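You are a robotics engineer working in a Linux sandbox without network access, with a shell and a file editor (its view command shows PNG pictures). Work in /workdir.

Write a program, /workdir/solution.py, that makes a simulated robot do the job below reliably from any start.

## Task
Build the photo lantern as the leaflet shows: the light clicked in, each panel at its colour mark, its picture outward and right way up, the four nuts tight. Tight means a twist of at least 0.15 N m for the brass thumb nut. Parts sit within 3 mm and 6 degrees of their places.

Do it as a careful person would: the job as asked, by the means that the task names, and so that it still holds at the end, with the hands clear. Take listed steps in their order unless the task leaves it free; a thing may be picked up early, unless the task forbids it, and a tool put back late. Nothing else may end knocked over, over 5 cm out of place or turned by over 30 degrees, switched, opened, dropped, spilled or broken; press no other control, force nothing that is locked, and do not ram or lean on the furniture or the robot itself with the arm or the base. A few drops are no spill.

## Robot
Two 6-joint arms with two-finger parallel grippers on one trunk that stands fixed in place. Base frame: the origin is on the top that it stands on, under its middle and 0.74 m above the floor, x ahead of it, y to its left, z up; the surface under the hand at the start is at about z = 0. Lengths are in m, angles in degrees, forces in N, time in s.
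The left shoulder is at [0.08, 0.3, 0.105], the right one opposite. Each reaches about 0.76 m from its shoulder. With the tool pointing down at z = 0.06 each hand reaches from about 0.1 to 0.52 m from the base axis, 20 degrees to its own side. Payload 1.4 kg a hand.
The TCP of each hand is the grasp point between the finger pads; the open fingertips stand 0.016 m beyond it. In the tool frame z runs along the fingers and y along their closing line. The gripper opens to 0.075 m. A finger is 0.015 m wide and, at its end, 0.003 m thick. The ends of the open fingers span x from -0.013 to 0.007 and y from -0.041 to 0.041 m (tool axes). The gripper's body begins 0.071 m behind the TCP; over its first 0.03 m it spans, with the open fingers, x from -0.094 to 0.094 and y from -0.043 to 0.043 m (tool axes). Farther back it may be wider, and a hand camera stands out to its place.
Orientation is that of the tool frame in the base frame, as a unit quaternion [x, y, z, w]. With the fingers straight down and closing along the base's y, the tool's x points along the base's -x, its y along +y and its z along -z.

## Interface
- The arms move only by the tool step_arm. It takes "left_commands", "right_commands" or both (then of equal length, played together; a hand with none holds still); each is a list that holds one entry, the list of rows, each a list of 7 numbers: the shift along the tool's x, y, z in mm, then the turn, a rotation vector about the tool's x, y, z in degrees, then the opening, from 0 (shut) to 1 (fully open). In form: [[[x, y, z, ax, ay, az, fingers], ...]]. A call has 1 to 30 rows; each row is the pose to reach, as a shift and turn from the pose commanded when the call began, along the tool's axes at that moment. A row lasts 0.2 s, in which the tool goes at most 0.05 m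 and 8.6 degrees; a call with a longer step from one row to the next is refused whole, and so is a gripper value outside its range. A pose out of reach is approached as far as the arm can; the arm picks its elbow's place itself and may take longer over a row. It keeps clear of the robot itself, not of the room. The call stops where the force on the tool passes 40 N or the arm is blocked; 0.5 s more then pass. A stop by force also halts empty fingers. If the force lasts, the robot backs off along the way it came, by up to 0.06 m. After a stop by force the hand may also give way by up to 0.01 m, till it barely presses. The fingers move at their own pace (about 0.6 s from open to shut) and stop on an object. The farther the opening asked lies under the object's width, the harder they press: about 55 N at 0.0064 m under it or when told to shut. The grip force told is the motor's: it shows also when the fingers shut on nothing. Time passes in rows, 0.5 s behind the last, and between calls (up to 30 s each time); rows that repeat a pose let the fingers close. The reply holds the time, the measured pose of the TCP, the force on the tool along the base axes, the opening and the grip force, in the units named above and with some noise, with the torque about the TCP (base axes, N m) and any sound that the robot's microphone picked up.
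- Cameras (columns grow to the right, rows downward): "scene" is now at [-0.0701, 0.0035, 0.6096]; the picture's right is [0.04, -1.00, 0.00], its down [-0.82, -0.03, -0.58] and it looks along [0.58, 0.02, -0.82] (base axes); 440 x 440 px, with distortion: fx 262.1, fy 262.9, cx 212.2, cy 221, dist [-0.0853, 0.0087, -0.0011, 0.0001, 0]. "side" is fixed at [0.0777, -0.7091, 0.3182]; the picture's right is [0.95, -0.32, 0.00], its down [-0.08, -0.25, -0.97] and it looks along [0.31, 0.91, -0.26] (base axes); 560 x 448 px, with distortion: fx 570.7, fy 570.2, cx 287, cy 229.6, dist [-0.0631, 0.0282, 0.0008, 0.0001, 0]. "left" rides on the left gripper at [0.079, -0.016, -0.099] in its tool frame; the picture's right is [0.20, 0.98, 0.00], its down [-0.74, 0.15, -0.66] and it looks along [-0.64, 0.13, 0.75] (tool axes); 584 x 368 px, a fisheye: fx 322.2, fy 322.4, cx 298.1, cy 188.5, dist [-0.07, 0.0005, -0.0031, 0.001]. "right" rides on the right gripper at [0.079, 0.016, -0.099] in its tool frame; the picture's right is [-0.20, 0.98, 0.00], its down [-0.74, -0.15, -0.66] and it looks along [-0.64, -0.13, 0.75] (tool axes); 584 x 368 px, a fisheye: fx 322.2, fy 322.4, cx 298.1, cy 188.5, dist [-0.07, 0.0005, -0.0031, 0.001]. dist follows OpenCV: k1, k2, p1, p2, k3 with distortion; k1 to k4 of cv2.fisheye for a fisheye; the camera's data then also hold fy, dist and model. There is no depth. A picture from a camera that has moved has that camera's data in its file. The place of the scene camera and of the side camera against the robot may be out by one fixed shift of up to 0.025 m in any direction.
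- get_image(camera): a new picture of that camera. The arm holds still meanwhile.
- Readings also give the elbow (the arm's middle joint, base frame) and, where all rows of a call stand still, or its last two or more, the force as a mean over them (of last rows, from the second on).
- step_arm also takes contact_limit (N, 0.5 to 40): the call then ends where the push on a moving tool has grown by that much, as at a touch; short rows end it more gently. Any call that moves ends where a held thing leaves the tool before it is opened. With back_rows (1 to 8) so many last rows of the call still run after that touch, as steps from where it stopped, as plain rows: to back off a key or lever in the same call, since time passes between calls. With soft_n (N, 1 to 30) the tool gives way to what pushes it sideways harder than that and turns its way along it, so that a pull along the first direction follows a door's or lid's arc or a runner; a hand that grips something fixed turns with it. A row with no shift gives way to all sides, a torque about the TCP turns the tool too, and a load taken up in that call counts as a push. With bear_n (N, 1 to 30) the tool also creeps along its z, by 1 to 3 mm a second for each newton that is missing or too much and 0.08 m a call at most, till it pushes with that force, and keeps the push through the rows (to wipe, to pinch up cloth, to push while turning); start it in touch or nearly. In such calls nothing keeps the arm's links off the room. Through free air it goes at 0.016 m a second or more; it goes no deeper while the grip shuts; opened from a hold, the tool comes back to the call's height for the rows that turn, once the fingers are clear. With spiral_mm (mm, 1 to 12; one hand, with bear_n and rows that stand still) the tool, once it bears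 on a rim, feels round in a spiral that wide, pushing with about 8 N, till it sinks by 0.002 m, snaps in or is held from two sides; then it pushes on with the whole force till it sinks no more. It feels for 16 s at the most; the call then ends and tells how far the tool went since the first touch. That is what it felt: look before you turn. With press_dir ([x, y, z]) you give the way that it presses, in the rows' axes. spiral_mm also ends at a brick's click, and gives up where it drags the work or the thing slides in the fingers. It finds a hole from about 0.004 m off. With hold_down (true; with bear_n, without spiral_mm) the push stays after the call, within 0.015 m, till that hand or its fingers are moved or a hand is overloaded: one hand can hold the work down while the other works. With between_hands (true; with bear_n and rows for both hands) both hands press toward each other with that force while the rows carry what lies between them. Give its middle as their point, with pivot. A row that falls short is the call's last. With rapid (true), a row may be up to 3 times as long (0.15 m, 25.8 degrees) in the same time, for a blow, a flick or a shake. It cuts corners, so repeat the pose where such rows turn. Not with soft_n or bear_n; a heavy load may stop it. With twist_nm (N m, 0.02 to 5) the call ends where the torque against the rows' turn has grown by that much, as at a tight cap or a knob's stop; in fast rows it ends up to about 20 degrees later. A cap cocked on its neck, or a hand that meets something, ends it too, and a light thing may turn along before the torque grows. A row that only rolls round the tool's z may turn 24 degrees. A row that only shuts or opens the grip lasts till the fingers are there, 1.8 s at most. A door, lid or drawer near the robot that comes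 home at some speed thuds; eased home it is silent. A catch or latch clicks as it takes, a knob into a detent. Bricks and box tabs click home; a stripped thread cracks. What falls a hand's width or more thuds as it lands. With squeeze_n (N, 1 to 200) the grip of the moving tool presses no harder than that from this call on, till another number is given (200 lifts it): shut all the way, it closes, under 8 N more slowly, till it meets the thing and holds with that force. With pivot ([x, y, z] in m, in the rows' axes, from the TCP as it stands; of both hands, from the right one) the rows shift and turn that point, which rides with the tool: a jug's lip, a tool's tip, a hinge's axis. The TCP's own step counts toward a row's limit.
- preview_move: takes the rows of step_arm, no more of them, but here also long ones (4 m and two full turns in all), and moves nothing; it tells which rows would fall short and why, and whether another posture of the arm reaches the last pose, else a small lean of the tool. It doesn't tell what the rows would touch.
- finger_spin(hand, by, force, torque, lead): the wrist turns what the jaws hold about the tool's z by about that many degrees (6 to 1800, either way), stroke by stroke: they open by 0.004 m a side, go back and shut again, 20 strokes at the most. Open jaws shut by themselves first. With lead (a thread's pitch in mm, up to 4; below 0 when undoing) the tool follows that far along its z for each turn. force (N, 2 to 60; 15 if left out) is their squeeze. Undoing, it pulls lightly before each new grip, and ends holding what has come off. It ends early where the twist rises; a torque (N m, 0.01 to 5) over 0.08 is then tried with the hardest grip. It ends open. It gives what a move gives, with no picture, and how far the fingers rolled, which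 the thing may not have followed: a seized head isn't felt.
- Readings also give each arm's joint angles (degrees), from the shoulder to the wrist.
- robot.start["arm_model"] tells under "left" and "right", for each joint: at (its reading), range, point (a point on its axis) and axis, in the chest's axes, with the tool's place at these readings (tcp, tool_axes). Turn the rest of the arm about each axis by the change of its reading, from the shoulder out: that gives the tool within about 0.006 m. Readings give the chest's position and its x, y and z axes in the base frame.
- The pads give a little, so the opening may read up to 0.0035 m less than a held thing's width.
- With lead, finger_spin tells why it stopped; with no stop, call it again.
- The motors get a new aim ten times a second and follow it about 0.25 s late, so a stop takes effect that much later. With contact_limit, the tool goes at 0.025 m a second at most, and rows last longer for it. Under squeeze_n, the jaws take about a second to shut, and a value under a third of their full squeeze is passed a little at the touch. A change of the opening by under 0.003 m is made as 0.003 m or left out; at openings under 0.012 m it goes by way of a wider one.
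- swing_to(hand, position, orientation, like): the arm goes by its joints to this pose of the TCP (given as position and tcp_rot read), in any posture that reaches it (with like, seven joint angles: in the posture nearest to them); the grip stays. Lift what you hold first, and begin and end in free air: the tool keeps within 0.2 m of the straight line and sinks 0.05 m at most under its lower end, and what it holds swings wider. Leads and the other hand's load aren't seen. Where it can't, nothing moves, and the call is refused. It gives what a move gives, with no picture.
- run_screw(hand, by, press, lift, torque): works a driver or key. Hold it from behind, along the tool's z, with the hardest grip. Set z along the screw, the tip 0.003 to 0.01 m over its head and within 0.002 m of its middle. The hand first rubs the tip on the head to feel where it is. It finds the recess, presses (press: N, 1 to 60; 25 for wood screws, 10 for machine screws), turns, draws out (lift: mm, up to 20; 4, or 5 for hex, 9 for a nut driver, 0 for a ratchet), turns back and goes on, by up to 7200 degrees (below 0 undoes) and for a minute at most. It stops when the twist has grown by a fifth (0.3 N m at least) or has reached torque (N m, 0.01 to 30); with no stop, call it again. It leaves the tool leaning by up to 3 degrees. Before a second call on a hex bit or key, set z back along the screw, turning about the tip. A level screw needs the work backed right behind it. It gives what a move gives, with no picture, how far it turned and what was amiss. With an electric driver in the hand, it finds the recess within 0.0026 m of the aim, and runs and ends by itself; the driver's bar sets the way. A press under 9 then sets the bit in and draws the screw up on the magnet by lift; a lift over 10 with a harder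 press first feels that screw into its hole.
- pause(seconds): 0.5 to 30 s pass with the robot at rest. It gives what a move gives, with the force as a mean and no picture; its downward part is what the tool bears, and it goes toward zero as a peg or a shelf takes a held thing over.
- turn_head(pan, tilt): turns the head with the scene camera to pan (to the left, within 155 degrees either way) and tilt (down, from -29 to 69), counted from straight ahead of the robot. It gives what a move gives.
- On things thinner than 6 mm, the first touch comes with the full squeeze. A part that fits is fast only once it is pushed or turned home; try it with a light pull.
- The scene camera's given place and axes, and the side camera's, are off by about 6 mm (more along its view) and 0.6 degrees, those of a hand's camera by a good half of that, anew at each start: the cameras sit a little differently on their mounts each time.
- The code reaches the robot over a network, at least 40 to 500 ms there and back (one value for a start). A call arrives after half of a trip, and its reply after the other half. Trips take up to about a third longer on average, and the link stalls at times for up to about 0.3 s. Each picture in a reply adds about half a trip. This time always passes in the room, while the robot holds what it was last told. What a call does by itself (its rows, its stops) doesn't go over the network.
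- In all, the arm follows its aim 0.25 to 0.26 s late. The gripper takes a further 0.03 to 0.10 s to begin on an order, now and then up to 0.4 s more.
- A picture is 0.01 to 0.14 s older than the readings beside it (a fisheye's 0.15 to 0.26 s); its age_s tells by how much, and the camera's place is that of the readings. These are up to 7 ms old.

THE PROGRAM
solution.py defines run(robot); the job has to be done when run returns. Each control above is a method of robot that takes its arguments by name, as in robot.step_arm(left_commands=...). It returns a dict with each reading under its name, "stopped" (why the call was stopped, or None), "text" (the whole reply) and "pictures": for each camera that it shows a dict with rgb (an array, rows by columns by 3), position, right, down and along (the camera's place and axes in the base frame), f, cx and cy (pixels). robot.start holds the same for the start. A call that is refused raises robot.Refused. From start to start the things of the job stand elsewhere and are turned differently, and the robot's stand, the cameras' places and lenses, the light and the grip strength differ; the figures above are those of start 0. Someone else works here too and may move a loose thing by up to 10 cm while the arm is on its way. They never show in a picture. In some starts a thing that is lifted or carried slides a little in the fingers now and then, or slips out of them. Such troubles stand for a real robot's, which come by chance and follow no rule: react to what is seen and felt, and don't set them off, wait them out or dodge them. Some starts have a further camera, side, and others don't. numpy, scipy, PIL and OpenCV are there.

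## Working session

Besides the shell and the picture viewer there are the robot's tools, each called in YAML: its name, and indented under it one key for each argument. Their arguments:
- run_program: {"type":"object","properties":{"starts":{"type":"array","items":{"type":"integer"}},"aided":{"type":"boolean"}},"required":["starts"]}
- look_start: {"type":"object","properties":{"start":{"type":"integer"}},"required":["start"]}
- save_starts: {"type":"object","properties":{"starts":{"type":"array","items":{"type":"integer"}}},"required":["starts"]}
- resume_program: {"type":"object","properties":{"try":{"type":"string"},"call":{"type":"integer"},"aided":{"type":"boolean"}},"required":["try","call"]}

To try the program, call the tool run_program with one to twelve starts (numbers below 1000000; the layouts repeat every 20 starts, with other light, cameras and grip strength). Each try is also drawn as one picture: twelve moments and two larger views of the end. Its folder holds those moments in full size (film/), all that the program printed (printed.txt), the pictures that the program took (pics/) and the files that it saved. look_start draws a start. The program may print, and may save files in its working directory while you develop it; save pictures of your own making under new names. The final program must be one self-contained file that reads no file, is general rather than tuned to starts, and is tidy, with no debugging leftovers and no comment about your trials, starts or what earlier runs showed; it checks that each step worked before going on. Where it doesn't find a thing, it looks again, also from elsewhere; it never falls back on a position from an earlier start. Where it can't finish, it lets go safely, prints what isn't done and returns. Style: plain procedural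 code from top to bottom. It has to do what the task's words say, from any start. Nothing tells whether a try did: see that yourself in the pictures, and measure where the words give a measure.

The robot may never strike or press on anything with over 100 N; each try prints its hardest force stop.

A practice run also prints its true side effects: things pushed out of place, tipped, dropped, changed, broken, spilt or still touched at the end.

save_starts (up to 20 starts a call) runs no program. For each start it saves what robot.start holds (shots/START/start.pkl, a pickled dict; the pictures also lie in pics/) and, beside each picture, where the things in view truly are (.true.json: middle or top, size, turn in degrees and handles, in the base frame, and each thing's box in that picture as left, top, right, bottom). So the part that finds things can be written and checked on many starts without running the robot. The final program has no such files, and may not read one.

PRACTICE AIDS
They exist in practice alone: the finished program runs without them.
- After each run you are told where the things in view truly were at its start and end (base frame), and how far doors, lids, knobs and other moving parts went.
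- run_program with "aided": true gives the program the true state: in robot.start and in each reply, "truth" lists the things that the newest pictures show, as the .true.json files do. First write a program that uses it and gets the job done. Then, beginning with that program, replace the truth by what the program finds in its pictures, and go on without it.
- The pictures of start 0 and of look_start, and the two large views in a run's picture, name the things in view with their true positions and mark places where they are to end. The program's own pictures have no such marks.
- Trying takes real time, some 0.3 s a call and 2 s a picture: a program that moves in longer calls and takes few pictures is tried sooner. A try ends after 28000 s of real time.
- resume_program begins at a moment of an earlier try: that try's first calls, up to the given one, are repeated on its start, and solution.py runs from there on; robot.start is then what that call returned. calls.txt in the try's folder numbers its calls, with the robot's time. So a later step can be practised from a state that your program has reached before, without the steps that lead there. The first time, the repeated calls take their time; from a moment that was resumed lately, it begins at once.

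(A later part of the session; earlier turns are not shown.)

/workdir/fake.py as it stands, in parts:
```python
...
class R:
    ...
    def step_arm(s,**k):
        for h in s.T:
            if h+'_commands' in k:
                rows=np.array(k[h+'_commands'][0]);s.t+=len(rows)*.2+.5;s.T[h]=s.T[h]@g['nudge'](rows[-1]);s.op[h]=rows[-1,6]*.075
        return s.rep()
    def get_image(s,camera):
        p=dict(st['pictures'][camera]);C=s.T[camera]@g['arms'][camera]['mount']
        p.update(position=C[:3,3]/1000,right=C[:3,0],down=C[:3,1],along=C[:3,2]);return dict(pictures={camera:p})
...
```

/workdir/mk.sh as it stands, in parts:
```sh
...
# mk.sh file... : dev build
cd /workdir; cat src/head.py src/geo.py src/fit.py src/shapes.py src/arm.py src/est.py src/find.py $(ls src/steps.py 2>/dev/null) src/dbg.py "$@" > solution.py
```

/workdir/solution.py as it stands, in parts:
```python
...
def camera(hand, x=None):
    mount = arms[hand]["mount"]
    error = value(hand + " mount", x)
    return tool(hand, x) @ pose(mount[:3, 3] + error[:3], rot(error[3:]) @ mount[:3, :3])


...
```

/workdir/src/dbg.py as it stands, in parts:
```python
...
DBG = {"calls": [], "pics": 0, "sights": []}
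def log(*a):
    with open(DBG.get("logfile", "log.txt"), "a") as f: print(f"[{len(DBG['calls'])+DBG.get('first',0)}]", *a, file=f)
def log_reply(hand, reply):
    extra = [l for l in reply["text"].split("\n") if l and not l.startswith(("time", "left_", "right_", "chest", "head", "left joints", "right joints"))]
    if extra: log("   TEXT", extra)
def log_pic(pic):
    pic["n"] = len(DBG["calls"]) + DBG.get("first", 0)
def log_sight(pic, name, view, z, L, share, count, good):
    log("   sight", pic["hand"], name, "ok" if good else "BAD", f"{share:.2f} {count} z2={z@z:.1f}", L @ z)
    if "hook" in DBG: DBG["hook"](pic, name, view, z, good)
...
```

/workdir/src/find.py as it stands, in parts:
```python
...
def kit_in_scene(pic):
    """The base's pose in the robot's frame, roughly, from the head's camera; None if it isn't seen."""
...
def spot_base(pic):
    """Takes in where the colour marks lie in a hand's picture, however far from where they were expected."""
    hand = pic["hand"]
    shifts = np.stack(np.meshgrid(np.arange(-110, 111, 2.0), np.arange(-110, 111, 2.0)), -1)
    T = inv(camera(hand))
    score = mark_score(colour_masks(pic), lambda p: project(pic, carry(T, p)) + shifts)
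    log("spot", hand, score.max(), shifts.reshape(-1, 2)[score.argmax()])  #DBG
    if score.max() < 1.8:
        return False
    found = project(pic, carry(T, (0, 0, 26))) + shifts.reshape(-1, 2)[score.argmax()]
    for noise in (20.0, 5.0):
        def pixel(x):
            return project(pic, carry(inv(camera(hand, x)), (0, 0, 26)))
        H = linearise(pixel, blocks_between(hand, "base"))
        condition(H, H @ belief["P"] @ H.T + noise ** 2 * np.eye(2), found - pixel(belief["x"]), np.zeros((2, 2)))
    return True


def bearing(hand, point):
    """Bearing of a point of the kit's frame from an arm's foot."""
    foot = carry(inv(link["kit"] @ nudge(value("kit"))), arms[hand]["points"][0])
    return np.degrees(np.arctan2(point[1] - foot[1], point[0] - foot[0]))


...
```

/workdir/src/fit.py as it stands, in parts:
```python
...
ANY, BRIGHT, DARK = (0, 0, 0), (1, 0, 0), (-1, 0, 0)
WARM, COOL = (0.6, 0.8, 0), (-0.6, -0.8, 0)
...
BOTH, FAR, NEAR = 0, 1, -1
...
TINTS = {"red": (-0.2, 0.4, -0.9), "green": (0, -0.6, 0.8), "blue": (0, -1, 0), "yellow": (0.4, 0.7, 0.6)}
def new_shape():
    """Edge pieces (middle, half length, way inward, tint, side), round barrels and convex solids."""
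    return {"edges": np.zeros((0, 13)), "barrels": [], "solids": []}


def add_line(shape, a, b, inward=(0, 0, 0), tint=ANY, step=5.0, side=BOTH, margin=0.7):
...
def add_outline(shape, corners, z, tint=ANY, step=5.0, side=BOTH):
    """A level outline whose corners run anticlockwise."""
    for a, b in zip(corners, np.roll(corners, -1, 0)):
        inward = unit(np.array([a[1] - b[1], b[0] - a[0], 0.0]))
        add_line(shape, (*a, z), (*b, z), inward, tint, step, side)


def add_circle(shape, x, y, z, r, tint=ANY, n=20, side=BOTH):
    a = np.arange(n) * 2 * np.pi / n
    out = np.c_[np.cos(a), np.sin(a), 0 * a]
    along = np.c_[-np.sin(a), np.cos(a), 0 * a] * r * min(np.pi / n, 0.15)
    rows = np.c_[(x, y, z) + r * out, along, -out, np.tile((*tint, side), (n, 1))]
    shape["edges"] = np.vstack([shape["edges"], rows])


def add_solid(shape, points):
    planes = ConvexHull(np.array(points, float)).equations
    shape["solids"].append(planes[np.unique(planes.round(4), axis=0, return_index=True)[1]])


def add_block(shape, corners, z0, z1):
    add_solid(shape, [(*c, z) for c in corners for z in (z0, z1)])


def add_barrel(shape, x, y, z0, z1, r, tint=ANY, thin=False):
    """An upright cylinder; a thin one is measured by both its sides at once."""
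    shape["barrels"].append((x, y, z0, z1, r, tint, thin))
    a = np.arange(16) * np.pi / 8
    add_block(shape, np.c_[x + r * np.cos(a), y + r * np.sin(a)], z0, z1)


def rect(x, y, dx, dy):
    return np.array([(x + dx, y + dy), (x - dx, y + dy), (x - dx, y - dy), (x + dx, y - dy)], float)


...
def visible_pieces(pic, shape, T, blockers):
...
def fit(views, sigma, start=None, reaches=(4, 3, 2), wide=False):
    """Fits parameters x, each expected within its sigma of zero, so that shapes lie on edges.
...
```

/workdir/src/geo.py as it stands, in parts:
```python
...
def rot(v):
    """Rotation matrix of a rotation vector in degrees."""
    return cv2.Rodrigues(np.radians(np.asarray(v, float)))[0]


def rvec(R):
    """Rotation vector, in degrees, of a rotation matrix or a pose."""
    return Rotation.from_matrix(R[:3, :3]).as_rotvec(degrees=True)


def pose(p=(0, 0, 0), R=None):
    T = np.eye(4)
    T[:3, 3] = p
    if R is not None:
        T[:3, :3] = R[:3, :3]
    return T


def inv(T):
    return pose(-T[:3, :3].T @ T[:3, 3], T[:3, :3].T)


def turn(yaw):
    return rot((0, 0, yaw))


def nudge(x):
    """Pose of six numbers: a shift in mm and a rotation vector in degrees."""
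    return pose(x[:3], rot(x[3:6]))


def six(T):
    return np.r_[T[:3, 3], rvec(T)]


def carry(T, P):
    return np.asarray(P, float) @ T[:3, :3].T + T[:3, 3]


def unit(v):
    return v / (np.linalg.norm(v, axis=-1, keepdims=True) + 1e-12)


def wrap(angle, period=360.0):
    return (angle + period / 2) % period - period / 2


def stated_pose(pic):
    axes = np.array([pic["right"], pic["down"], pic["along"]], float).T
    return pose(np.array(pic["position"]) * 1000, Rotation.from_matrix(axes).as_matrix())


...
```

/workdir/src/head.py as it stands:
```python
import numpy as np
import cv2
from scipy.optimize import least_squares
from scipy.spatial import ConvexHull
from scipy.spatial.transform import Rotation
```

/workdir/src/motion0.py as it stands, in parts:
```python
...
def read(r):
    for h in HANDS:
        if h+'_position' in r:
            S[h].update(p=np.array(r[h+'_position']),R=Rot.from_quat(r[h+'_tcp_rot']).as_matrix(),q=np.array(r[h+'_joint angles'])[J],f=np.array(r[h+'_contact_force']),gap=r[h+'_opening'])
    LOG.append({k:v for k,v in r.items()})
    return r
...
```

View /workdir/view/b.png

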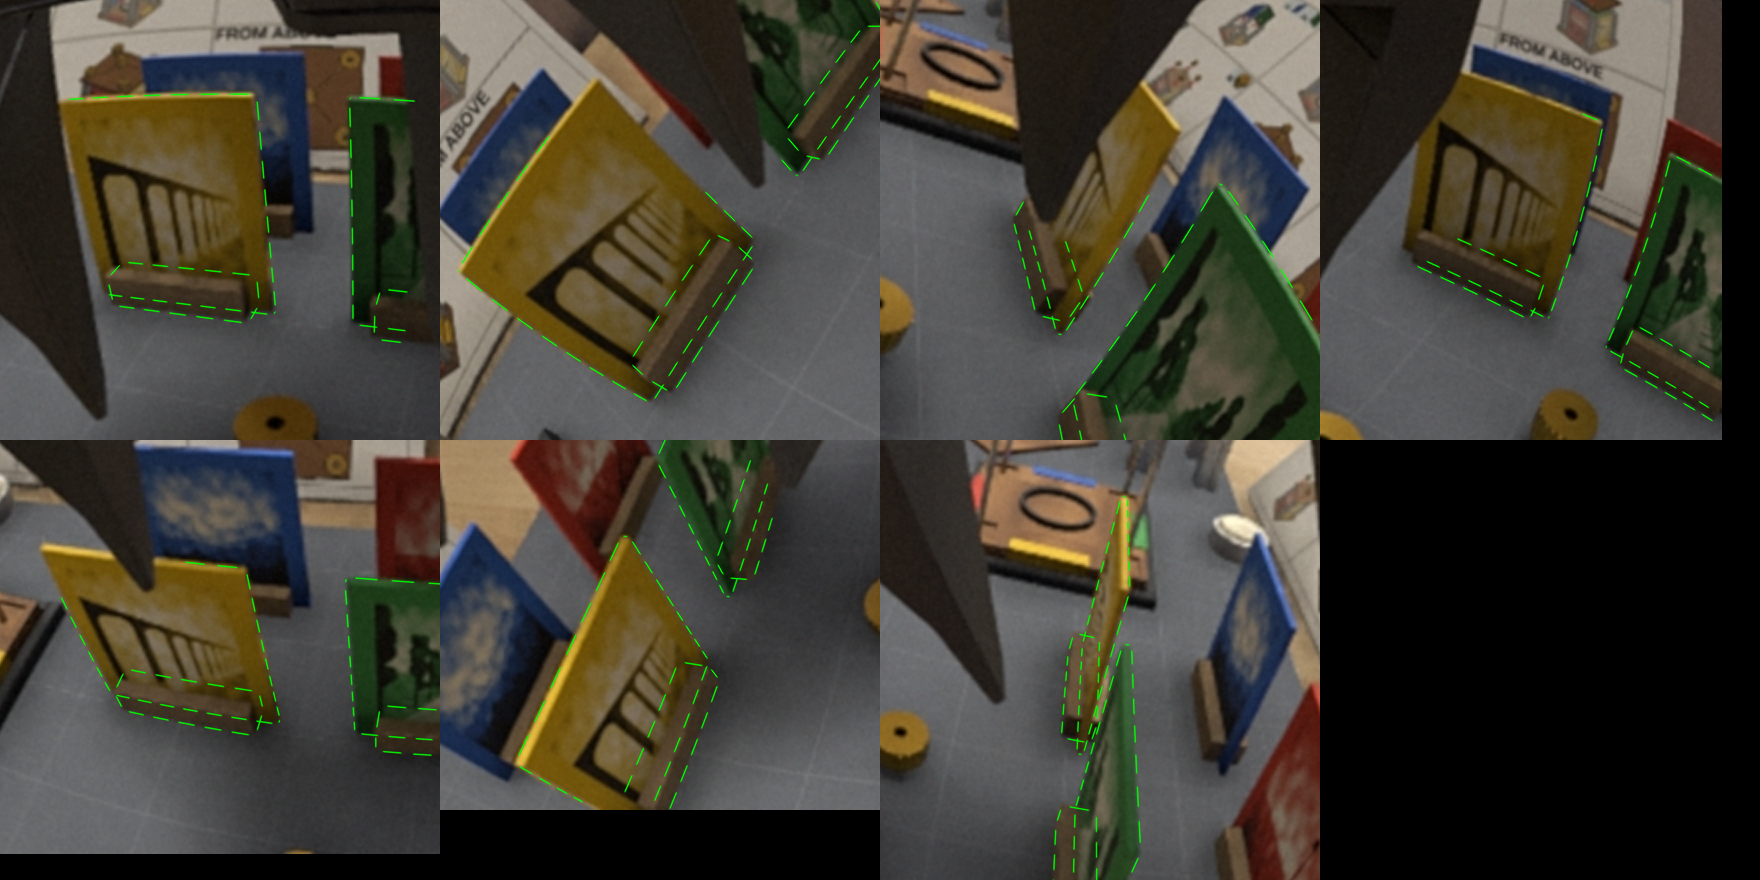

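```bash
cd /workdir && python3 - <<'E'
s=open('src/fit.py').read()
s=s.replace('''    """Edge pieces (middle, half length, way inward, tint, side), round barrels and convex solids."""
    return {"edges": np.zeros((0, 13)), "barrels": [], "solids": []}''','''    """Edge pieces (middle, half length, way inward, tint, side), barrels, convex solids and points on them."""
    return {"edges": np.zeros((0, 13)), "barrels": [], "solids": [], "points": np.zeros((0, 3))}''')
s=s.replace('''def add_solid(shape, points):
    planes = ConvexHull(np.array(points, float)).equations
    shape["solids"].append(planes[np.unique(planes.round(4), axis=0, return_index=True)[1]])
''','''def add_solid(shape, corners):
    corners = np.array(corners, float)
    hull = ConvexHull(corners)
    shape["solids"].append(hull.equations[np.unique(hull.equations.round(4), axis=0, return_index=True)[1]])
    points = [corners[hull.vertices]]
    for a, b in {tuple(sorted(face[[k - 1, k]])) for face in hull.simplices for k in range(3)}:
        length = np.linalg.norm(corners[a] - corners[b])
        if length < 160:
            points.append(np.linspace(corners[a], corners[b], int(length / 5) + 2))
    points = np.vstack(points)
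    points = points[np.unique((points / 4).round(), axis=0, return_index=True)[1]]
    shape["points"] = np.vstack([shape["points"], corners[hull.vertices], points])
    shape["centre"] = (shape["points"].min(0) + shape["points"].max(0)) / 2
    shape["radius"] = np.linalg.norm(shape["points"] - shape["centre"], axis=1).max()
''')
s=s.replace('''def rect(x, y, dx, dy):''','''def add_box(shape, corners, z0, z1, tint=ANY, step=6.0):
    """A block whose edges count wherever they make its silhouette."""
    low, high = (np.c_[corners, np.full(4, z)] for z in (z0, z1))
    for face in [low, high] + [np.array([low[k - 1], low[k], high[k], high[k - 1]]) for k in range(4)]:
        for k in range(4):
            add_line(shape, face[k - 1], face[k], unit(face[k - 2] - face[k - 1]), tint, step, FAR)
    add_block(shape, corners, z0, z1)


def ring(x, y, r, n=16):
    a = np.arange(n) * 2 * np.pi / n
    return np.c_[x + r * np.cos(a), y + r * np.sin(a)]


def rect(x, y, dx, dy):''')
s=s.replace('''    a = np.arange(16) * np.pi / 8
    add_block(shape, np.c_[x + r * np.cos(a), y + r * np.sin(a)], z0, z1)''','''    add_block(shape, ring(x, y, r, 8 if thin else 16), z0, z1)''')
open('src/fit.py','w').write(s)
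E
cat > src/shapes.py <<'E'
# ---------------------------------------------------------------- the kit and the gripper

# The kit's frame has its origin on the table under the middle of the base, and x toward the leaflet.
SIDES = {"green": 0, "blue": 90, "red": 180, "yellow": 270}
RODS = rect(0, 0, 45, 45)
PINS = rect(93, 185, 31, 35)
STANDS = rect(60.5, -206, 33, 54)
MAT_TOP, FLOOR, BASE_TOP, RING_TOP, ROD_TOP = 10.0, 22.0, 25.3, 29.25, 126.0
POST_HEIGHT, PANEL_HEIGHT, NUT_HEIGHT, ROOF_PLATE = 91.0, 87.7, 17.0, 5.0
# A finger from its tip back: z, x of its sloping edge, y of its pad and y of its back.
FINGER_PROFILE = np.array([(14.7, -5.5, -0.15, 2.8), (0.5, -18.7, 0, 5.3), (-12.5, -30.4, 0.75, 7.65),
                           (-29.5, -46.1, 1.85, 14.75), (-44.5, -60, 2.8, 21)])
FINGER_FRONT = 5.5


def board_shape():
    shape = new_shape()
    add_outline(shape, rect(22.2, 0, 132.7, 317.5), MAT_TOP, DARK, 15)
    add_outline(shape, rect(0, 0, 67.9, 67.9), 17.9, DARK, 7, FAR)
    add_outline(shape, rect(0, 0, 67.9, 67.9), MAT_TOP, DARK, 7, NEAR)
    add_block(shape, rect(0, 0, 67.9, 67.9), MAT_TOP, 17.9)
    add_block(shape, rect(22, 0, 135, 320), 0, MAT_TOP - 0.3)
    for x, y in STANDS:
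        add_block(shape, rect(x, y, 8, 30), MAT_TOP, 24)
    for x, y in PINS:
        add_block(shape, rect(x, y, 2, 2), MAT_TOP, 28)
    return shape


def room_shape(feet):
    """The table, the space that the leaflet takes behind the board, and the robot's own feet."""
    shape = new_shape()
    add_block(shape, rect(0, 0, 900, 900), -30, -0.5)
    add_solid(shape, [(x, y, z) for x, z in ((174, 0), (310, 300), (480, 0)) for y in (-300, 300)])
    for (x, y, _), height in zip(feet, (130, 130, 600)):
        add_block(shape, ring(x, y, 58, 8), 0, height)
    return shape


def base_shape():
    shape = new_shape()
    for colour, yaw in SIDES.items():
        add_outline(shape, rect(55.4, 0, 5.45, 23.9) @ turn(yaw)[:2, :2].T, 26.3, TINTS[colour])
    add_outline(shape, rect(0, 0, 59.55, 59.55), BASE_TOP, WARM, 7, FAR)
    add_block(shape, rect(0, 0, 59.55, 59.55), MAT_TOP, BASE_TOP - 0.5)
    add_circle(shape, 0, 0, RING_TOP, 26.15, COOL, 24, FAR)
    add_circle(shape, 0, 0, BASE_TOP, 26.15, COOL, 24, NEAR)
    add_circle(shape, 0, 0, RING_TOP, 22.2, WARM, 24, NEAR)
    add_circle(shape, 0, 0, BASE_TOP, 22.2, WARM, 24, FAR)
    for x, y in RODS:
        add_barrel(shape, x, y, BASE_TOP, 112, 2, thin=True)
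        add_barrel(shape, x, y, 112, ROD_TOP - 1, 2, thin=True)
    return shape


def light_shape():
    """Like every part, it has its origin in the middle of its foot."""
    shape = new_shape()
    add_circle(shape, 0, 0, 17, 21.85, BRIGHT, 28)
    add_circle(shape, 0, 0, 0, 21.85, ANY, 28)
    add_barrel(shape, 0, 0, 0, 17, 21.85)
    add_circle(shape, 0, 0, 22.8, 18.3, BRIGHT, 24)
    add_block(shape, ring(0, 0, 18.3), 17, 22.8)
    return shape


def post_shape():
    shape = new_shape()
    quarter = np.array([(10.05, 2.15), (10.05, 10.05), (2.15, 10.05), (2.15, 6.15), (-2.15, 6.15), (-2.15, 10.05)])
    for yaw in (0, 90, 180, 270):
        R = turn(yaw)
        corners = quarter @ R[:2, :2].T
        for k, (a, b) in enumerate(zip(corners, corners[1:])):
            inward = unit(np.array([a[1] - b[1], b[0] - a[0], 0]))
            add_line(shape, (*a, POST_HEIGHT), (*b, POST_HEIGHT), inward, ANY, 3)
            if k < 2:
                add_line(shape, (*a, 0), (*b, 0), (0, 0, 1), ANY, 3)
        add_line(shape, R @ (10.05, 10.05, 0), R @ (10.05, 10.05, POST_HEIGHT), R @ (-0.7, -0.7, 0), ANY, 7)
        for y in (2.15, -2.15):
            add_line(shape, R @ (10.05, y, 0), R @ (10.05, y, POST_HEIGHT), R @ (0, -np.sign(y), 0), ANY, 9)
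    add_circle(shape, 0, 0, POST_HEIGHT, 2.8, DARK, 8)
    add_block(shape, rect(0, 0, 10.05, 10.05), 0, POST_HEIGHT)
    return shape


def panel_shape():
    """Its picture faces along x."""
    shape = new_shape()
    add_box(shape, rect(0, 0, 1.45, 38.4), 0, PANEL_HEIGHT, ANY, 5)
    return shape


def roof_shape():
    shape = new_shape()
    add_box(shape, rect(0, 0, 59.7, 59.7), 0, ROOF_PLATE, ANY, 8)
    for x, y in RODS:
        add_circle(shape, x, y, ROOF_PLATE, 3.3, ANY, 10)
    add_outline(shape, rect(0, 0, 29, 29), ROOF_PLATE, ANY, 10)
    add_solid(shape, [(*c, ROOF_PLATE) for c in rect(0, 0, 28.5, 28.5)] + [(*c, 15) for c in rect(0, 0, 5, 5)])
    for z, r, side in ((36.1, 6.9, BOTH), (33.2, 9.95, BOTH), (23.3, 9.95, NEAR)):
        add_circle(shape, 0, 0, z, r, ANY, 12, side)
    add_barrel(shape, 0, 0, 23.3, 33.2, 9.95)
    add_block(shape, ring(0, 0, 6.5, 8), 15, 36)
    return shape


def nut_shape():
    shape = new_shape()
    for z, r in ((NUT_HEIGHT, 11.45), (7.1, 11.45), (0, 6.0)):
        add_circle(shape, 0, 0, z, r, ANY, 24 if r > 10 else 14)
    for z in (0, NUT_HEIGHT):
        add_circle(shape, 0, 0, z, 2.7, DARK, 8)
    add_barrel(shape, 0, 0, 7.1, NUT_HEIGHT, 11.45)
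    add_barrel(shape, 0, 0, 0, 7.1, 6.0)
    return shape


def open_fingers_shape(gap):
    """The silhouettes of both fingers, as a hand's own camera sees them when they are open."""
    shape = new_shape()
    for side in (1, -1):
        inner = [(x, side * (gap / 2 + pad), z) for z, x, pad, _ in FINGER_PROFILE[:4]]
        outer = [(FINGER_FRONT, side * (gap / 2 + back), z) for z, _, _, back in FINGER_PROFILE]
        for chain_of_points, way in ((inner, side), (outer, -side)):
            for a, b in zip(chain_of_points, chain_of_points[1:]):
                add_line(shape, a, b, (0, way, 0), ANY, 3.5)
        tip = (FINGER_FRONT, inner[0][1], inner[0][2])
        add_line(shape, tip, inner[0], (0, 0, -1), ANY, 3)
        add_line(shape, tip, outer[0], (0, 0, -1))
    return shape


def finger_shape(side):
    """In the tool's axes, with its pad at y = 0."""
    shape = new_shape()
    rows = [*FINGER_PROFILE, (-50, -94, 3, 24), (-62, -94, 3, 25)]
    for part in (rows[:3], rows[2:5], rows[4:]):
        add_solid(shape, [(x, side * y, z) for z, far, pad, back in part
                          for x in (FINGER_FRONT, far) for y in (pad, back)])
    return shape


def wrist_shape():
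    shape = new_shape()
    add_block(shape, rect(-44, 0, 50, 43), -87, -61)
    add_block(shape, ring(-44, 0, 32, 8), -200, -87)
    return shape


def camera_shape(y):
    shape = new_shape()
    add_solid(shape, [(x, y * k + dy, z) for x, k in ((-15, 0), (75, 1)) for dy in (-8, 8) for z in (-121, -108)])
    add_solid(shape, [(x, y + dy, z) for x, z in ((63, -113), (85, -93), (106, -113), (85, -134)) for dy in (-18, 18)])
    return shape


def joint_shape():
    """A ball that holds a joint's motor or a length of the forearm."""
    shape = new_shape()
    add_solid(shape, [(*c, z) for z, r in ((-48, 20), (-20, 50), (20, 50), (48, 20)) for c in ring(0, 0, r, 8)])
    shape["points"] = shape["points"][::6]
    return shape


E
python3 - <<'E'
import pickle,numpy as np
st=pickle.load(open('/workdir/shots/0/start.pkl','rb'));m=st['arm_model']['left']
for a in zip(m['at'],m['range'],m['point'],m['axis']):print(a)
E
```

```text
(0.28, [-148.0, 173.0], [0.06, 0.3, -0.0409], [0.0, 0.0, -1.0])
(23.87, [-88.0, 118.0], [0.08, 0.2999, 0.0], [0.0048, 1.0, 0.0])
(0.0, [0.0, 0.0], [0.08, 0.2999, 0.0], [0.0, 0.0, 0.0])
(75.58, [2.0, 175.0], [0.1868, 0.2994, 0.2415], [0.0048, 1.0, 0.0])
(79.75, [-88.0, 88.0], [0.4384, 0.2981, 0.2604], [0.0048, 1.0, 0.0])
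(89.42, [2.0, 178.0], [0.4789, 0.298, 0.187], [0.9999, -0.0048, 0.014])
(0.36, [-118.0, 118.0], [0.4399, 0.2978, 0.1511], [-0.0139, 0.0102, 0.9999])
```

```bash
cd /workdir && cat > src/arm.py <<'E'
# ---------------------------------------------------------------- the arms

HANDS = ("left", "right")
JOINTS = [0, 1, 3, 4, 5, 6]
# For each joint: its play and its lag from friction (degrees), the give of its link (degrees per N m)
# and the stiffness of its drive (N m per degree).
BACKLASH = np.array([0.13, 0.02, 0.01, 0.01, 0.06, 0.02])
FRICTION = np.array([0.2, 0.3, 0.2, 0.22, 0.22, 0.22])
FLEX = np.array([0, 0.06, 0.14, 0.1, 0.54, 0.49])
STIFFNESS = np.array([1.3, 1.3, 1.3, 0.14, 0.14, 0.14])
OPEN = 75.0

arms = {}
link = {}


class Failed(Exception):
    """A step that could not be done."""


def other(hand):
    return "left" if hand == "right" else "right"


def read_pose(reply, hand):
    return pose(np.array(reply[hand + "_position"]) * 1000, Rotation.from_quat(reply[hand + "_tcp_rot"]).as_matrix())


def set_up_arms(robot):
    link["robot"] = robot
    link["heard"] = ""
    start = robot.start
    for hand in HANDS:
        model = start["arm_model"][hand]
        home = pose(read_pose(start, hand)[:3, 3], Rotation.from_matrix(np.array(model["tool_axes"]).T).as_matrix())
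        at = np.array(model["at"])[JOINTS]
        arms[hand] = {
            "at": at, "home": home, "limits": np.array(model["range"])[JOINTS],
            "points": (np.array(model["point"])[JOINTS] - model["tcp"]) * 1000 + home[:3, 3],
            "axes": unit(np.array(model["axis"])[JOINTS]),
            "mount": inv(home) @ stated_pose(start["pictures"][hand]), "seen_from": home,
            "q": at.copy(), "aim": at.copy(), "goal": at.copy(), "slack": at.copy(), "sag": np.zeros(6),
            "jaws": OPEN, "gap": start[hand + "_opening"] * 1000}


def chain(hand, q):
    """The tool's pose in the robot's frame at joint angles q, with the joints' points and axes."""
    arm = arms[hand]
    R, shift, points, axes = np.eye(3), np.zeros(3), [], []
    for point, axis, spin in zip(arm["points"], arm["axes"], arm["axes"] * np.radians(q - arm["at"])[:, None]):
        points.append(R @ point + shift)
        axes.append(R @ axis)
        R = R @ cv2.Rodrigues(spin)[0]
        shift = points[-1] - R @ point
    return pose(shift, R) @ arm["home"], np.array(points), np.array(axes)


def jacobian(hand, q, tip=(0, 0, 0)):
    """Shift of a point of the tool (mm) and its turn (degrees) for each degree of each joint."""
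    T, points, axes = chain(hand, q)
    return np.vstack([np.radians(np.cross(axes, carry(T, tip) - points)).T, axes.T])


def difference(T, now):
    return np.r_[T[:3, 3] - now[:3, 3], rvec(T[:3, :3] @ now[:3, :3].T)]


def solve(hand, forward, T, q):
    """Joint angles near q at which forward(q) is T, and their margin to the joints' ends."""
    q = np.array(q, float)
    weight = np.array([1, 1, 1, 3, 3, 3])
    for _ in range(25):
        miss = difference(T, forward(q)) * weight
        if np.abs(miss).max() < 0.01:
            limits = arms[hand]["limits"]
            return q, np.minimum(q - limits[:, 0], limits[:, 1] - q).min()
        J = jacobian(hand, q) * weight[:, None]
        step = np.linalg.solve(J.T @ J + 1e-3 * np.eye(6), J.T @ miss)
        q += step * min(1, 25 / np.abs(step).max())
    return q, -180.0


def note_joints(hand, q):
    """Takes in joint readings; behind each, the link stays put until its play is used up."""
    arms[hand]["q"] = q
    arms[hand]["slack"] = np.clip(arms[hand]["slack"], q - BACKLASH, q + BACKLASH)


def note_reply(reply):
    """Blends the rounded readings of the tool's pose and of the joints."""
    weight = np.array([14, 14, 14, 28, 28, 28])
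    for hand in HANDS:
        q = np.array(reply[hand + "_joint angles"])[JOINTS]
        J = jacobian(hand, q) * weight[:, None]
        miss = difference(read_pose(reply, hand), chain(hand, q)[0]) * weight
        note_joints(hand, q + np.linalg.solve(J.T @ J + 25 ** 2 * np.eye(6), J.T @ miss))
        arms[hand]["gap"] = reply[hand + "_opening"] * 1000
        arms[hand]["force"] = np.array(reply[hand + "_contact_force"])
        arms[hand]["torque"] = np.array(reply[hand + "_ft_torque"])
    link["heard"] += reply["text"]
    return reply


def play(hand, aims, jaws=None, **options):
    """Sends joint aims as rows, with one opening (mm) or one for each row; tells why it stopped, if so."""
    arm = arms[hand]
    jaws = np.broadcast_to(arm["jaws"] if jaws is None else jaws, len(aims))
    for first in range(0, len(aims), 30):
        part = aims[first:first + 30]
        back = inv(chain(hand, arm["aim"])[0])
        rows = [[*map(float, six(back @ chain(hand, q)[0])), float(np.clip(gap / OPEN, 0, 1))]
                for q, gap in zip(part, jaws[first:])]
        reply = link["robot"].step_arm(**{hand + "_commands": [rows]}, **options)
        held_back = arm["aim"] - arm["q"]
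        held_back -= np.clip(held_back, -3 * FRICTION, 3 * FRICTION)
        for q in part[:-1]:
            note_joints(hand, np.clip(arm["q"], q - held_back - FRICTION, q - held_back + FRICTION))
        note_reply(reply)
        arm["aim"], arm["jaws"] = np.array(part[-1]), jaws[first + len(part) - 1]
        log_reply(hand, reply)  #DBG
        if reply["stopped"] or "out of reach" in reply["text"]:
            arm["aim"], arm["goal"] = arm["q"].copy(), arm["q"].copy()
            return reply["stopped"] or "out of reach"
    return None


def in_rows(hand, start, aims, shift=40.0, spin=7.5):
    """The aims, with others put between them wherever a step is too long for one row."""
    rows, before = [], chain(hand, start)[0]
    for q in aims:
        after = chain(hand, q)[0]
        step = difference(after, before)
        n = int(max(np.linalg.norm(step[:3]) / shift, np.linalg.norm(step[3:]) / spin)) + 1
        rows += list(np.linspace(start, q, n + 1)[1:])
        start, before = q, after
    return rows


def follow(hand, path, jaws=None, **options):
    """Takes the joints along a path, leading each by what friction and load hold it back."""
    arm = arms[hand]
    last = arm["goal"]
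    lead = np.clip(arm["aim"] - last - arm["sag"], -FRICTION, FRICTION)
    aims = []
    for q in path:
        lead = np.clip(lead + 2 * (q - last), -FRICTION, FRICTION)
        aims.append(np.clip(q + lead + arm["sag"], arm["limits"][:, 0] + 0.3, arm["limits"][:, 1] - 0.3))
        last = q
    arm["goal"] = np.array(path[-1])
    return play(hand, in_rows(hand, arm["aim"], aims), jaws, **options)


def learn_sag(hand):
    """After a move through free air: what the joints still lack is put down to the load."""
    arm = arms[hand]
    arm["sag"] += 0.6 * np.clip(arm["goal"] - arm["q"], -1, 1) * (0, 1, 1, 1, 1, 1)


def set_jaws(hand, gap, **options):
    play(hand, [arms[hand]["aim"]] * 3, gap, **options)


E
cat > src/est.py <<'E'
# ---------------------------------------------------------------- what is known of arms and things

# One Gaussian holds the kit's place, each arm's errors and every part's pose, six numbers to a block.
belief = {"x": np.zeros(0), "P": np.zeros((0, 0)), "blocks": {}}
things = {}
FINGERS, WRIST, JOINT = {1: finger_shape(1), -1: finger_shape(-1)}, wrist_shape(), joint_shape()
CAMERAS = {"left": camera_shape(-17), "right": camera_shape(17)}
DRIFT = np.array([0.4, 0.4, 0.4, 0.12, 0.12, 0.12])


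def reset_block(name, sigma):
    """Gives a block (a new one if need be) the value zero and this spread or covariance."""
    if name not in belief["blocks"]:
        n = len(belief["x"])
        belief["blocks"][name] = slice(n, n + 6)
        belief["x"] = np.pad(belief["x"], (0, 6))
        belief["P"] = np.pad(belief["P"], (0, 6))
    block = belief["blocks"][name]
    belief["x"][block] = 0
    belief["P"][block, :] = 0
    belief["P"][:, block] = 0
    loosen(name, sigma)


def loosen(name, sigma):
    block = belief["blocks"][name]
    belief["P"][block, block] += np.diag(np.square(sigma)) if np.ndim(sigma) == 1 else sigma


def value(name, x=None):
    return (belief["x"] if x is None else x)[belief["blocks"][name]]


def spread(name):
    return np.sqrt(np.diag(belief["P"])[belief["blocks"][name]])


def set_up_belief(kit):
    link["kit"] = kit
    reset_block("kit", (15, 15, 0.5, 0.1, 0.1, 2))
    for hand in HANDS:
        reset_block(hand + " mount", (4, 3, 5, 0.3, 0.3, 0.3))
        reset_block(hand + " joints", (0.7, 0.7, 0.7, 3.5, 3, 3))
        reset_block(hand + " foot", (3, 3, 3, 0.4, 0.8, 0.4))
        reset_block(hand + " drift", DRIFT)


def from_robot(x=None):
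    """The robot's frame, seen from the kit's."""
    return inv(link["kit"] @ nudge(value("kit", x)))


def tool_at(hand, q, x=None):
    """Where the tool truly is, in the kit's frame, when the joints read q."""
    arm = arms[hand]
    T, points, axes = chain(hand, q)
    centres = np.array([(points[1] + points[2]) / 2, (points[2] + points[3]) / 2, points[4], carry(T, (0, 0, -100))])
    weights = np.array([1.2, 1.0, 0.6, 0.8]) * 9.81e-3
    load = np.zeros(6)
    for j in range(1, 6):
        lever = weights[min(j - 1, 3):] @ (centres[min(j - 1, 3):] - points[j])
        load[j] = axes[j, 1] * lever[0] - axes[j, 0] * lever[1]
    offsets = value(hand + " joints", x)
    true = chain(hand, q + offsets + arm["slack"] - arm["q"] + FLEX * load)[0]
    true[:3, 3] += arm["home"][:3, 3] - chain(hand, arm["at"] + offsets)[0][:3, 3]
    return nudge(value(hand + " foot", x)) @ from_robot(x) @ true @ nudge(value(hand + " drift", x))


def tool(hand, x=None):
    return tool_at(hand, arms[hand]["q"], x)


def mount_of(hand, x=None):
    mount, error = arms[hand]["mount"], value(hand + " mount", x)
    return pose(mount[:3, 3] + error[:3], rot(error[3:]) @ mount[:3, :3])


def put(name, T, sigma, hand=None, shape=None, middle=None):
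    """Sets a thing's pose: in the kit's frame, or in the frame of the tool that holds it."""
    thing = things.setdefault(name, {"middle": np.zeros(3)})
    thing.update(pose=T, hand=hand)
    if shape is not None:
        thing["shape"] = shape
    if middle is not None:
        thing["middle"] = np.array(middle, float)
    reset_block(name, sigma)


def in_holder(name, x=None):
    thing = things[name]
    return thing["pose"] @ pose(thing["middle"]) @ nudge(value(name, x)) @ pose(-thing["middle"])


def place_of(name, x=None):
    hand = things[name]["hand"]
    return tool(hand, x) @ in_holder(name, x) if hand else in_holder(name, x)


def in_camera(hand, name, x=None):
    if things[name]["hand"] == hand:
        return inv(mount_of(hand, x)) @ in_holder(name, x)
    return inv(tool(hand, x) @ mount_of(hand, x)) @ place_of(name, x)


def arm_parts(hand, q, gap):
    """The shapes and poses of an arm's fingers, wrist, camera, last joints and forearm."""
    T = tool_at(hand, q)
    joints = carry(from_robot(), chain(hand, q)[1])
    balls = [joints[4], joints[3], (2 * joints[3] + joints[2]) / 3, (joints[3] + 2 * joints[2]) / 3]
    parts = [(CAMERAS[hand], T), (WRIST, T)] + [(FINGERS[s], T @ pose((0, s * gap / 2, 0))) for s in (1, -1)]
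    return parts + [(JOINT, pose(ball)) for ball in balls]


def blockers_for(hand, q=None):
    """Everything that can stand in the way of a hand's camera, by name, posed in that camera."""
    q = arms[hand]["q"] if q is None else q
    T = tool_at(hand, q)
    parts = arm_parts(hand, q, arms[hand]["gap"])[1:4]
    parts += arm_parts(other(hand), arms[other(hand)]["q"], arms[other(hand)]["gap"])
    parts = dict(enumerate(parts))
    for name, thing in things.items():
        parts[name] = (thing["shape"], T @ in_holder(name) if thing["hand"] == hand else place_of(name))
    back = inv(T @ mount_of(hand))
    return {name: (shape, back @ T) for name, (shape, T) in parts.items()}


def all_but(parts, *names):
    return [part for name, part in parts.items() if name not in names]


def look(hand):
    """A picture of a hand's camera; the unmodelled part of the arm's error fades with the way gone."""
    pic = dict(link["robot"].get_image(camera=hand)["pictures"][hand], hand=hand)
    arm = arms[hand]
    now = stated_pose(pic) @ inv(arm["mount"])
    note_joints(hand, solve(hand, lambda q: chain(hand, q)[0], now, arm["q"])[0])
    gone = difference(now, arm["seen_from"])
    arm["seen_from"] = now
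    keep = np.exp(-0.05 - np.linalg.norm(gone[:3]) / 150 - np.linalg.norm(gone[3:]) / 50)
    block = belief["blocks"][hand + " drift"]
    belief["x"][block] *= keep
    belief["P"][block, :] *= keep
    belief["P"][:, block] *= keep
    loosen(hand + " drift", DRIFT * np.sqrt(1 - keep ** 2))
    log_pic(pic)  #DBG
    return pic


def linearise(measure, names):
    """The slope of measure(x) over the named blocks."""
    x = belief["x"]
    first = measure(x)
    H = np.zeros((len(first), len(x)))
    for name in names:
        for k in range(len(x))[belief["blocks"][name]]:
            moved = x.copy()
            moved[k] += 0.01
            H[:, k] = (measure(moved) - first) / 0.01
    return H


def condition(H, S, change, after):
    """Takes in that a measure with slope H and covariance S is now known to differ by change, within after."""
    gain = belief["P"] @ H.T @ np.linalg.inv(S)
    belief["x"] = belief["x"] + gain @ change
    P = belief["P"] - gain @ (S - after) @ gain.T
    belief["P"] = (P + P.T) / 2


def blocks_between(hand, name):
    names = [hand + " mount", name]
    holder = things[name]["hand"]
    if holder != hand:
        names += ["kit"] + [h + part for h in (hand, holder) if h for part in (" joints", " foot", " drift")]
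    return names


def sight(pic, name, least=0.5, fewest=12):
    """Fits a thing to a hand's picture and, where enough of its edges are found, takes that in.

    Returns the share of its edges found, 0 if it isn't there, and None if it is out of view."""
    hand, thing = pic["hand"], things[name]
    middle = pose(thing["middle"])
    T = in_camera(hand, name) @ middle
    blockers = all_but(blockers_for(hand), name)
    if len(visible_pieces(pic, thing["shape"], T @ inv(middle), blockers)) < fewest * 1.5:
        return None
    H = linearise(lambda x: six(inv(T) @ in_camera(hand, name, x) @ middle), blocks_between(hand, name))
    S = H @ belief["P"] @ H.T + np.diag([0.1, 0.1, 0.1, 0.08, 0.08, 0.08]) ** 2
    L = np.linalg.cholesky(S)
    view = (pic, thing["shape"], lambda z: T @ nudge(L @ z) @ inv(middle), blockers)
    z, cov, share, count = fit([view], np.ones(6), wide=True)
    good = share >= least and count >= fewest and z @ z < 45
    log_sight(pic, name, view, z, L, share, count, good)  #DBG
    if not good:
        return 0.0
    condition(H, S, L @ z, L @ cov @ L.T)
    return share


def observe(hand, *names):
    """Takes a picture, finds the camera's place from the base and the board, and then sights the named things."""
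    pic = look(hand)
    for name in ("base", "board"):
        sight(pic, name)
    return [sight(pic, name) for name in names]


E
cat > src/plan.py <<'E'
# ---------------------------------------------------------------- reach, clearance and routes

def facing(yaw, lean=0.0, spin=0.0):
    """Fingers leaning from straight down toward the bearing yaw, then turned by spin about themselves."""
    return turn(yaw) @ rot((0, -lean, 0)) @ turn(spin) @ rot((0, 180, 0))


def lifted(T, height):
    return pose((0, 0, height)) @ T


def foot_of(hand):
    return carry(from_robot(), arms[hand]["points"][0])


def bearing(hand, point):
    """Bearing of a point of the kit's frame from an arm's foot."""
    way = np.array(point[:2]) - foot_of(hand)[:2]
    return np.degrees(np.arctan2(way[1], way[0]))


def reach(hand, T, near=None):
    """Joint readings that put the tool at T, and their margin to the joints' ends."""
    plain = inv(from_robot()) @ T
    if near is None:
        way = carry(plain, (-44, 0, -170)) - arms[hand]["points"][0]
        ahead = np.degrees(np.arctan2(way[1], way[0]))
        spin = wrap(np.degrees(np.arctan2(-plain[0, 1], plain[1, 1])) - ahead)
        near, margin = solve(hand, lambda q: chain(hand, q)[0], plain, (-ahead, 15, 85, 60, 90, spin))
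        if margin < -12:
            return near, margin
    return solve(hand, lambda q: tool_at(hand, q), T, near)


def need(hand, T, near=None):
    q, margin = reach(hand, T, arms[hand]["goal"] if near is None else near)
    if margin < 0:
        raise Failed("a pose is out of the %s arm's reach" % hand)
    return q


def obstacles(hand, but=()):
    """All that an arm can run into, by name: the things that it doesn't hold, and the other arm."""
    parts = {name: (thing["shape"], place_of(name)) for name, thing in things.items()
             if thing["hand"] != hand and name not in but}
    parts.update(enumerate(arm_parts(other(hand), arms[other(hand)]["q"], arms[other(hand)]["jaws"])))
    return parts


def distance(points, shape):
    return min((points @ planes[:, :3].T + planes[:, 3]).max(1).min() for planes in shape["solids"])


def clearance(hand, q, gap, around, close=(), load=True):
    """How far the arm and its load stay from the obstacles, up to 30 mm; those it works on count as 7 mm farther."""
    moving = arm_parts(hand, q, gap)
    moving += [(thing["shape"], moving[0][1] @ in_holder(name))
               for name, thing in things.items() if load and thing["hand"] == hand]
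    centres = np.array([carry(T, shape["centre"]) for shape, T in moving])
    radii = np.array([shape["radius"] for shape, _ in moving])
    least = 30.0
    for name, (shape, T) in around.items():
        back = inv(T)
        extra = 7 if name in close else -12 if isinstance(name, int) else 0
        local = carry(back, centres)
        bounds = np.min([(local @ planes[:, :3].T + planes[:, 3]).max(1) for planes in shape["solids"]], 0) - radii
        for k in np.nonzero(bounds + extra < least)[0]:
            part, between = moving[k][0], back @ moving[k][1]
            least = min(least, extra + distance(carry(between, part["points"]), shape),
                        extra + distance(carry(inv(between), shape["points"]), part))
    return least


def joint_path(hand, q0, q1):
    ends = difference(chain(hand, q1)[0], chain(hand, q0)[0])
    n = int(max(np.linalg.norm(ends[:3]) / 26, np.linalg.norm(ends[3:]) / 6.5, np.abs(q1 - q0).max() / 6)) + 1
    return list(np.linspace(q0, q1, n + 1)[1:])


def straight_path(hand, T, step=12.0, start=None):
    q = arms[hand]["goal"] if start is None else start
    T0 = tool_at(hand, q)
    way = difference(T, T0)
    n = int(max(np.linalg.norm(way[:3]) / step, np.linalg.norm(way[3:]) / 6)) + 1
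    path = []
    for k in range(1, n + 1):
        q = need(hand, pose(T0[:3, 3] + way[:3] * k / n, rot(way[3:] * k / n) @ T0[:3, :3]), q)
        path.append(q)
    return path


def glide(hand, T, step=12.0, jaws=None, **options):
    """To T in a straight line, by so many mm a row."""
    return follow(hand, straight_path(hand, T, step), jaws, **options)


def rest_joints(hand):
    foot = foot_of(hand)
    return reach(hand, pose((foot[0] + 235, foot[1], 250), facing(0, 28)))[0]


def raised(hand, q):
    """Postures above q, leaning as far forward as the wrist needs for their height."""
    T = tool_at(hand, q)
    ahead = turn(bearing(hand, T[:3, 3]))
    found = []
    for height in (30, 75, 130):
        for lean in (0, 10, 22, 36):
            R = ahead @ rot((0, -lean, 0)) @ ahead.T @ T[:3, :3]
            above, margin = reach(hand, pose(T[:3, 3] + (0, 0, height), R), q)
            if margin > 1:
                found.append(above)
                break
    return found


def route(hand, goal, gap):
    """The shortest way to the joint angles goal, by a few postures between, that keeps clear of everything."""
    around = obstacles(hand)
    starts, ends = [arms[hand]["goal"], *raised(hand, arms[hand]["goal"])], [goal, *raised(hand, goal)]
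    nodes = starts + ends + [rest_joints(hand)]
    last, rest = len(starts), len(nodes) - 1
    limits = [(tool_at(hand, q)[:3, 3], clearance(hand, q, gap, around) - 1.5) for q in (starts[0], goal)]
    slack = {}

    def slack_of(a, b):
        if (a, b) not in slack:
            slack[a, b] = 0.0
            n = 2 * len(joint_path(hand, nodes[a], nodes[b]))
            for q in np.linspace(nodes[a], nodes[b], n + 1)[1:]:
                point = tool_at(hand, q)[:3, 3]
                wanted = min(18, *(room + 0.12 * np.linalg.norm(point - end) for end, room in limits))
                slack[a, b] = min(slack[a, b], clearance(hand, q, gap, around) - wanted)
                if slack[a, b] < -8:
                    break
        return slack[a, b]

    ways = [list(dict.fromkeys([0, a, *middle, b, last])) for a in range(last) for b in range(last, rest)
            for middle in ((), (rest,))]
    ways.sort(key=lambda way: sum(np.linalg.norm(nodes[a] - nodes[b]) + 4 for a, b in zip(way, way[1:])))
    for least in (0, -3, -6):
        for way in ways:
            if all(slack_of(a, b) >= least for a, b in zip(way, way[1:])):
                log("   route", hand, way, least)  #DBG
                return [q for a, b in zip(way, way[1:]) for q in joint_path(hand, nodes[a], nodes[b]) + [nodes[b]]]
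    raise Failed("the %s arm found no free way" % hand)


def travel(hand, goal, jaws=None):
    """Through free air to a pose or to joint angles."""
    if np.ndim(goal) == 2:
        goal = need(hand, goal, reach(hand, goal)[0])
    gap = max(arms[hand]["gap"], arms[hand]["jaws"] if jaws is None else jaws)
    stopped = follow(hand, route(hand, goal, gap), jaws)
    if not stopped:
        learn_sag(hand)
    return stopped


def rest(hand):
    if np.abs(arms[hand]["goal"] - rest_joints(hand)).max() > 3:
        travel(hand, rest_joints(hand))


def view_pose(hand, target, R, distance, below=14.0):
    """Tool pose with the axes R whose camera sees target at this distance, so many degrees clear of its axis."""
    way = rot((below, 0, 0)) @ (0, 0, 1)
    return pose(np.array(target, float) - R @ carry(mount_of(hand), way * distance), R)


def go_and_watch(hand, target, names, distances=(150, 190, 240), avoid=None):
    """Takes an empty hand to where its camera sees most of the named things near the point target."""
    pic = link["robot"].start["pictures"][hand]
    arms[hand]["gap"] = OPEN
    around = obstacles(hand)
    best = (0.0, None)
    for yaw in bearing(hand, target) + np.array([0, 35, -35, 70, -70]):
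        for lean in (0, 14, 28, 42):
            for distance in distances:
                T = view_pose(hand, target, facing(yaw, lean), distance, 12)
                q, margin = reach(hand, T)
                if margin < 2 or clearance(hand, q, OPEN, around) < 16:
                    continue
                parts = blockers_for(hand, q)
                score = (150 / distance) ** 2
                for name in names:
                    shape, place = parts[name]
                    points = carry(place, visible_pieces(pic, shape, place, all_but(parts, name))[:, :3])
                    off = np.linalg.norm(carry(T @ mount_of(hand), points) - target, axis=1)
                    score *= (0.5 + (1 / (1 + (off / 40) ** 2)).sum()) ** (1.5 / len(names))
                if avoid is not None:
                    score *= 1.02 - abs(unit(carry(T, mount_of(hand)[:3, 3]) - target) @ unit(avoid - target)) ** 4
                if score > best[0]:
                    best = (score, q, yaw, lean, distance)
                break
    log("   watch", hand, names, best[0], best[2:])  #DBG
    if best[1] is None:
        return False
    travel(hand, best[1], OPEN)
    return True


E
python3 - <<'E'
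s=open('/workdir/src/find.py').read()
a=s.index('def bearing(');s=s[:a]
s=s.replace("T = inv(camera(hand))\n","T = in_camera(hand, \"base\")\n").replace("carry(inv(camera(hand, x)), (0, 0, 26))","carry(in_camera(hand, \"base\", x), (0, 0, 26))")
s+='''def sight_fingers(pic):
    """Learns from the open fingers in its picture how a hand's camera sits on its mount."""
    hand = pic["hand"]
    put("fingers", pose(), (0.5, 0.2, 0.5, 0.1, 0.1, 0.1), hand, open_fingers_shape(arms[hand]["gap"]))
    shape = things["fingers"]["shape"]
    T = in_camera(hand, "fingers")
    H = linearise(lambda x: six(inv(T) @ in_camera(hand, "fingers", x)), [hand + " mount", "fingers"])
    del things["fingers"]
    S = H @ belief["P"] @ H.T
    L = np.linalg.cholesky(S)
    z, cov, share, count = fit([(pic, shape, lambda z: T @ nudge(L @ z), [])], np.ones(6), reaches=(6, 4, 2), wide=True)
    log("   fingers", hand, share, count, L @ z)  #DBG
    if share > 0.75:
        condition(H, S, L @ z, L @ cov @ L.T)
    return share > 0.75


def calibrate(hand):
    """Learns an arm's errors from several views of the base."""
    side = 1 if hand == "left" else -1
    ahead = bearing(hand, (0, 0))
    good, mounted = 0, sight_fingers(dict(link["robot"].start["pictures"][hand], hand=hand))
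    for yaw, lean, spin, distance in ((0, 20, 0, 300), (10, 30, -45, 290), (-10, 30, 50, 290), (5, 14, 0, 250)):
        T = view_pose(hand, (0, 0, 26), facing(ahead + yaw * side, lean, spin * side), distance, 20)
        T[2, 3] = max(T[2, 3], 185)
        q, margin = reach(hand, T)
        if margin < 1:
            continue
        travel(hand, q)
        pic = look(hand)
        mounted = mounted or sight_fingers(pic)
        if good or spot_base(pic):
            good += bool(sight(pic, "base"))
            sight(pic, "board")
    log("calibrated", hand, good, *[value(hand + k) for k in (" mount", " joints", " foot")], value("kit"))  #DBG
    if good < 2:
        raise Failed("the base wasn't found with the %s hand's camera" % hand)


def find_kit(robot):
    set_up_arms(robot)
    kit = kit_in_scene(robot.start["pictures"]["scene"])
    set_up_belief(kit)
    put("base", pose(), np.full(6, 0.01), shape=base_shape(), middle=(0, 0, 50))
    put("board", pose(), (0.3, 0.3, 0.1, 0.03, 0.03, 0.1), shape=board_shape())
    put("room", pose(), np.zeros(6), shape=room_shape([foot_of("left"), foot_of("right"), from_robot()[:3, 3]]))
    for k, pin in enumerate(PINS):
        put("post %d" % k, pose((*pin, MAT_TOP)), (0.8, 0.8, 0.2, 0.4, 0.4, 2), shape=post_shape(), middle=(0, 0, 45))
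    for k, stand in enumerate(STANDS):
        put("panel %d" % k, pose((*stand, MAT_TOP), turn(180)), (1.2, 2, 0.2, 0.2, 2, 1), shape=panel_shape(),
            middle=(0, 0, 10))
    for hand in HANDS:
        now = tool(hand)
        glide(hand, pose(now[:3, 3] + (-6, 0, 45), rot((0, -12, 0)) @ now[:3, :3]), 20)
        follow(hand, joint_path(hand, arms[hand]["goal"], rest_joints(hand)))
    for hand in HANDS:
        calibrate(hand)
        rest(hand)
    put("room", pose(), np.zeros(6), shape=room_shape([foot_of("left"), foot_of("right"), from_robot()[:3, 3]]))


'''
open('/workdir/src/find.py','w').write(s)
s=open('/workdir/src/geo.py').read()
s=s.replace('return Rotation.from_matrix(R[:3, :3]).as_rotvec(degrees=True)','''R = R[:3, :3]
    twice_sine = np.array([R[2, 1] - R[1, 2], R[0, 2] - R[2, 0], R[1, 0] - R[0, 1]])
    size = np.sqrt(twice_sine @ twice_sine)
    if size < 1e-4 and R.trace() < 0:
        return np.degrees(cv2.Rodrigues(R)[0].ravel())
    return twice_sine * np.degrees(np.arctan2(size, R.trace() - 1)) / max(size, 1e-15)''')
open('/workdir/src/geo.py','w').write(s)
E
cat > mk.sh <<'E'
#!/bin/bash
# mk.sh file... : dev build
cd /workdir; cat src/head.py src/geo.py src/fit.py src/shapes.py src/arm.py src/est.py src/plan.py src/find.py $(ls src/hold.py src/steps.py src/nuts.py 2>/dev/null) src/dbg.py "$@" > solution.py
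E
```

```text
(no output)
```

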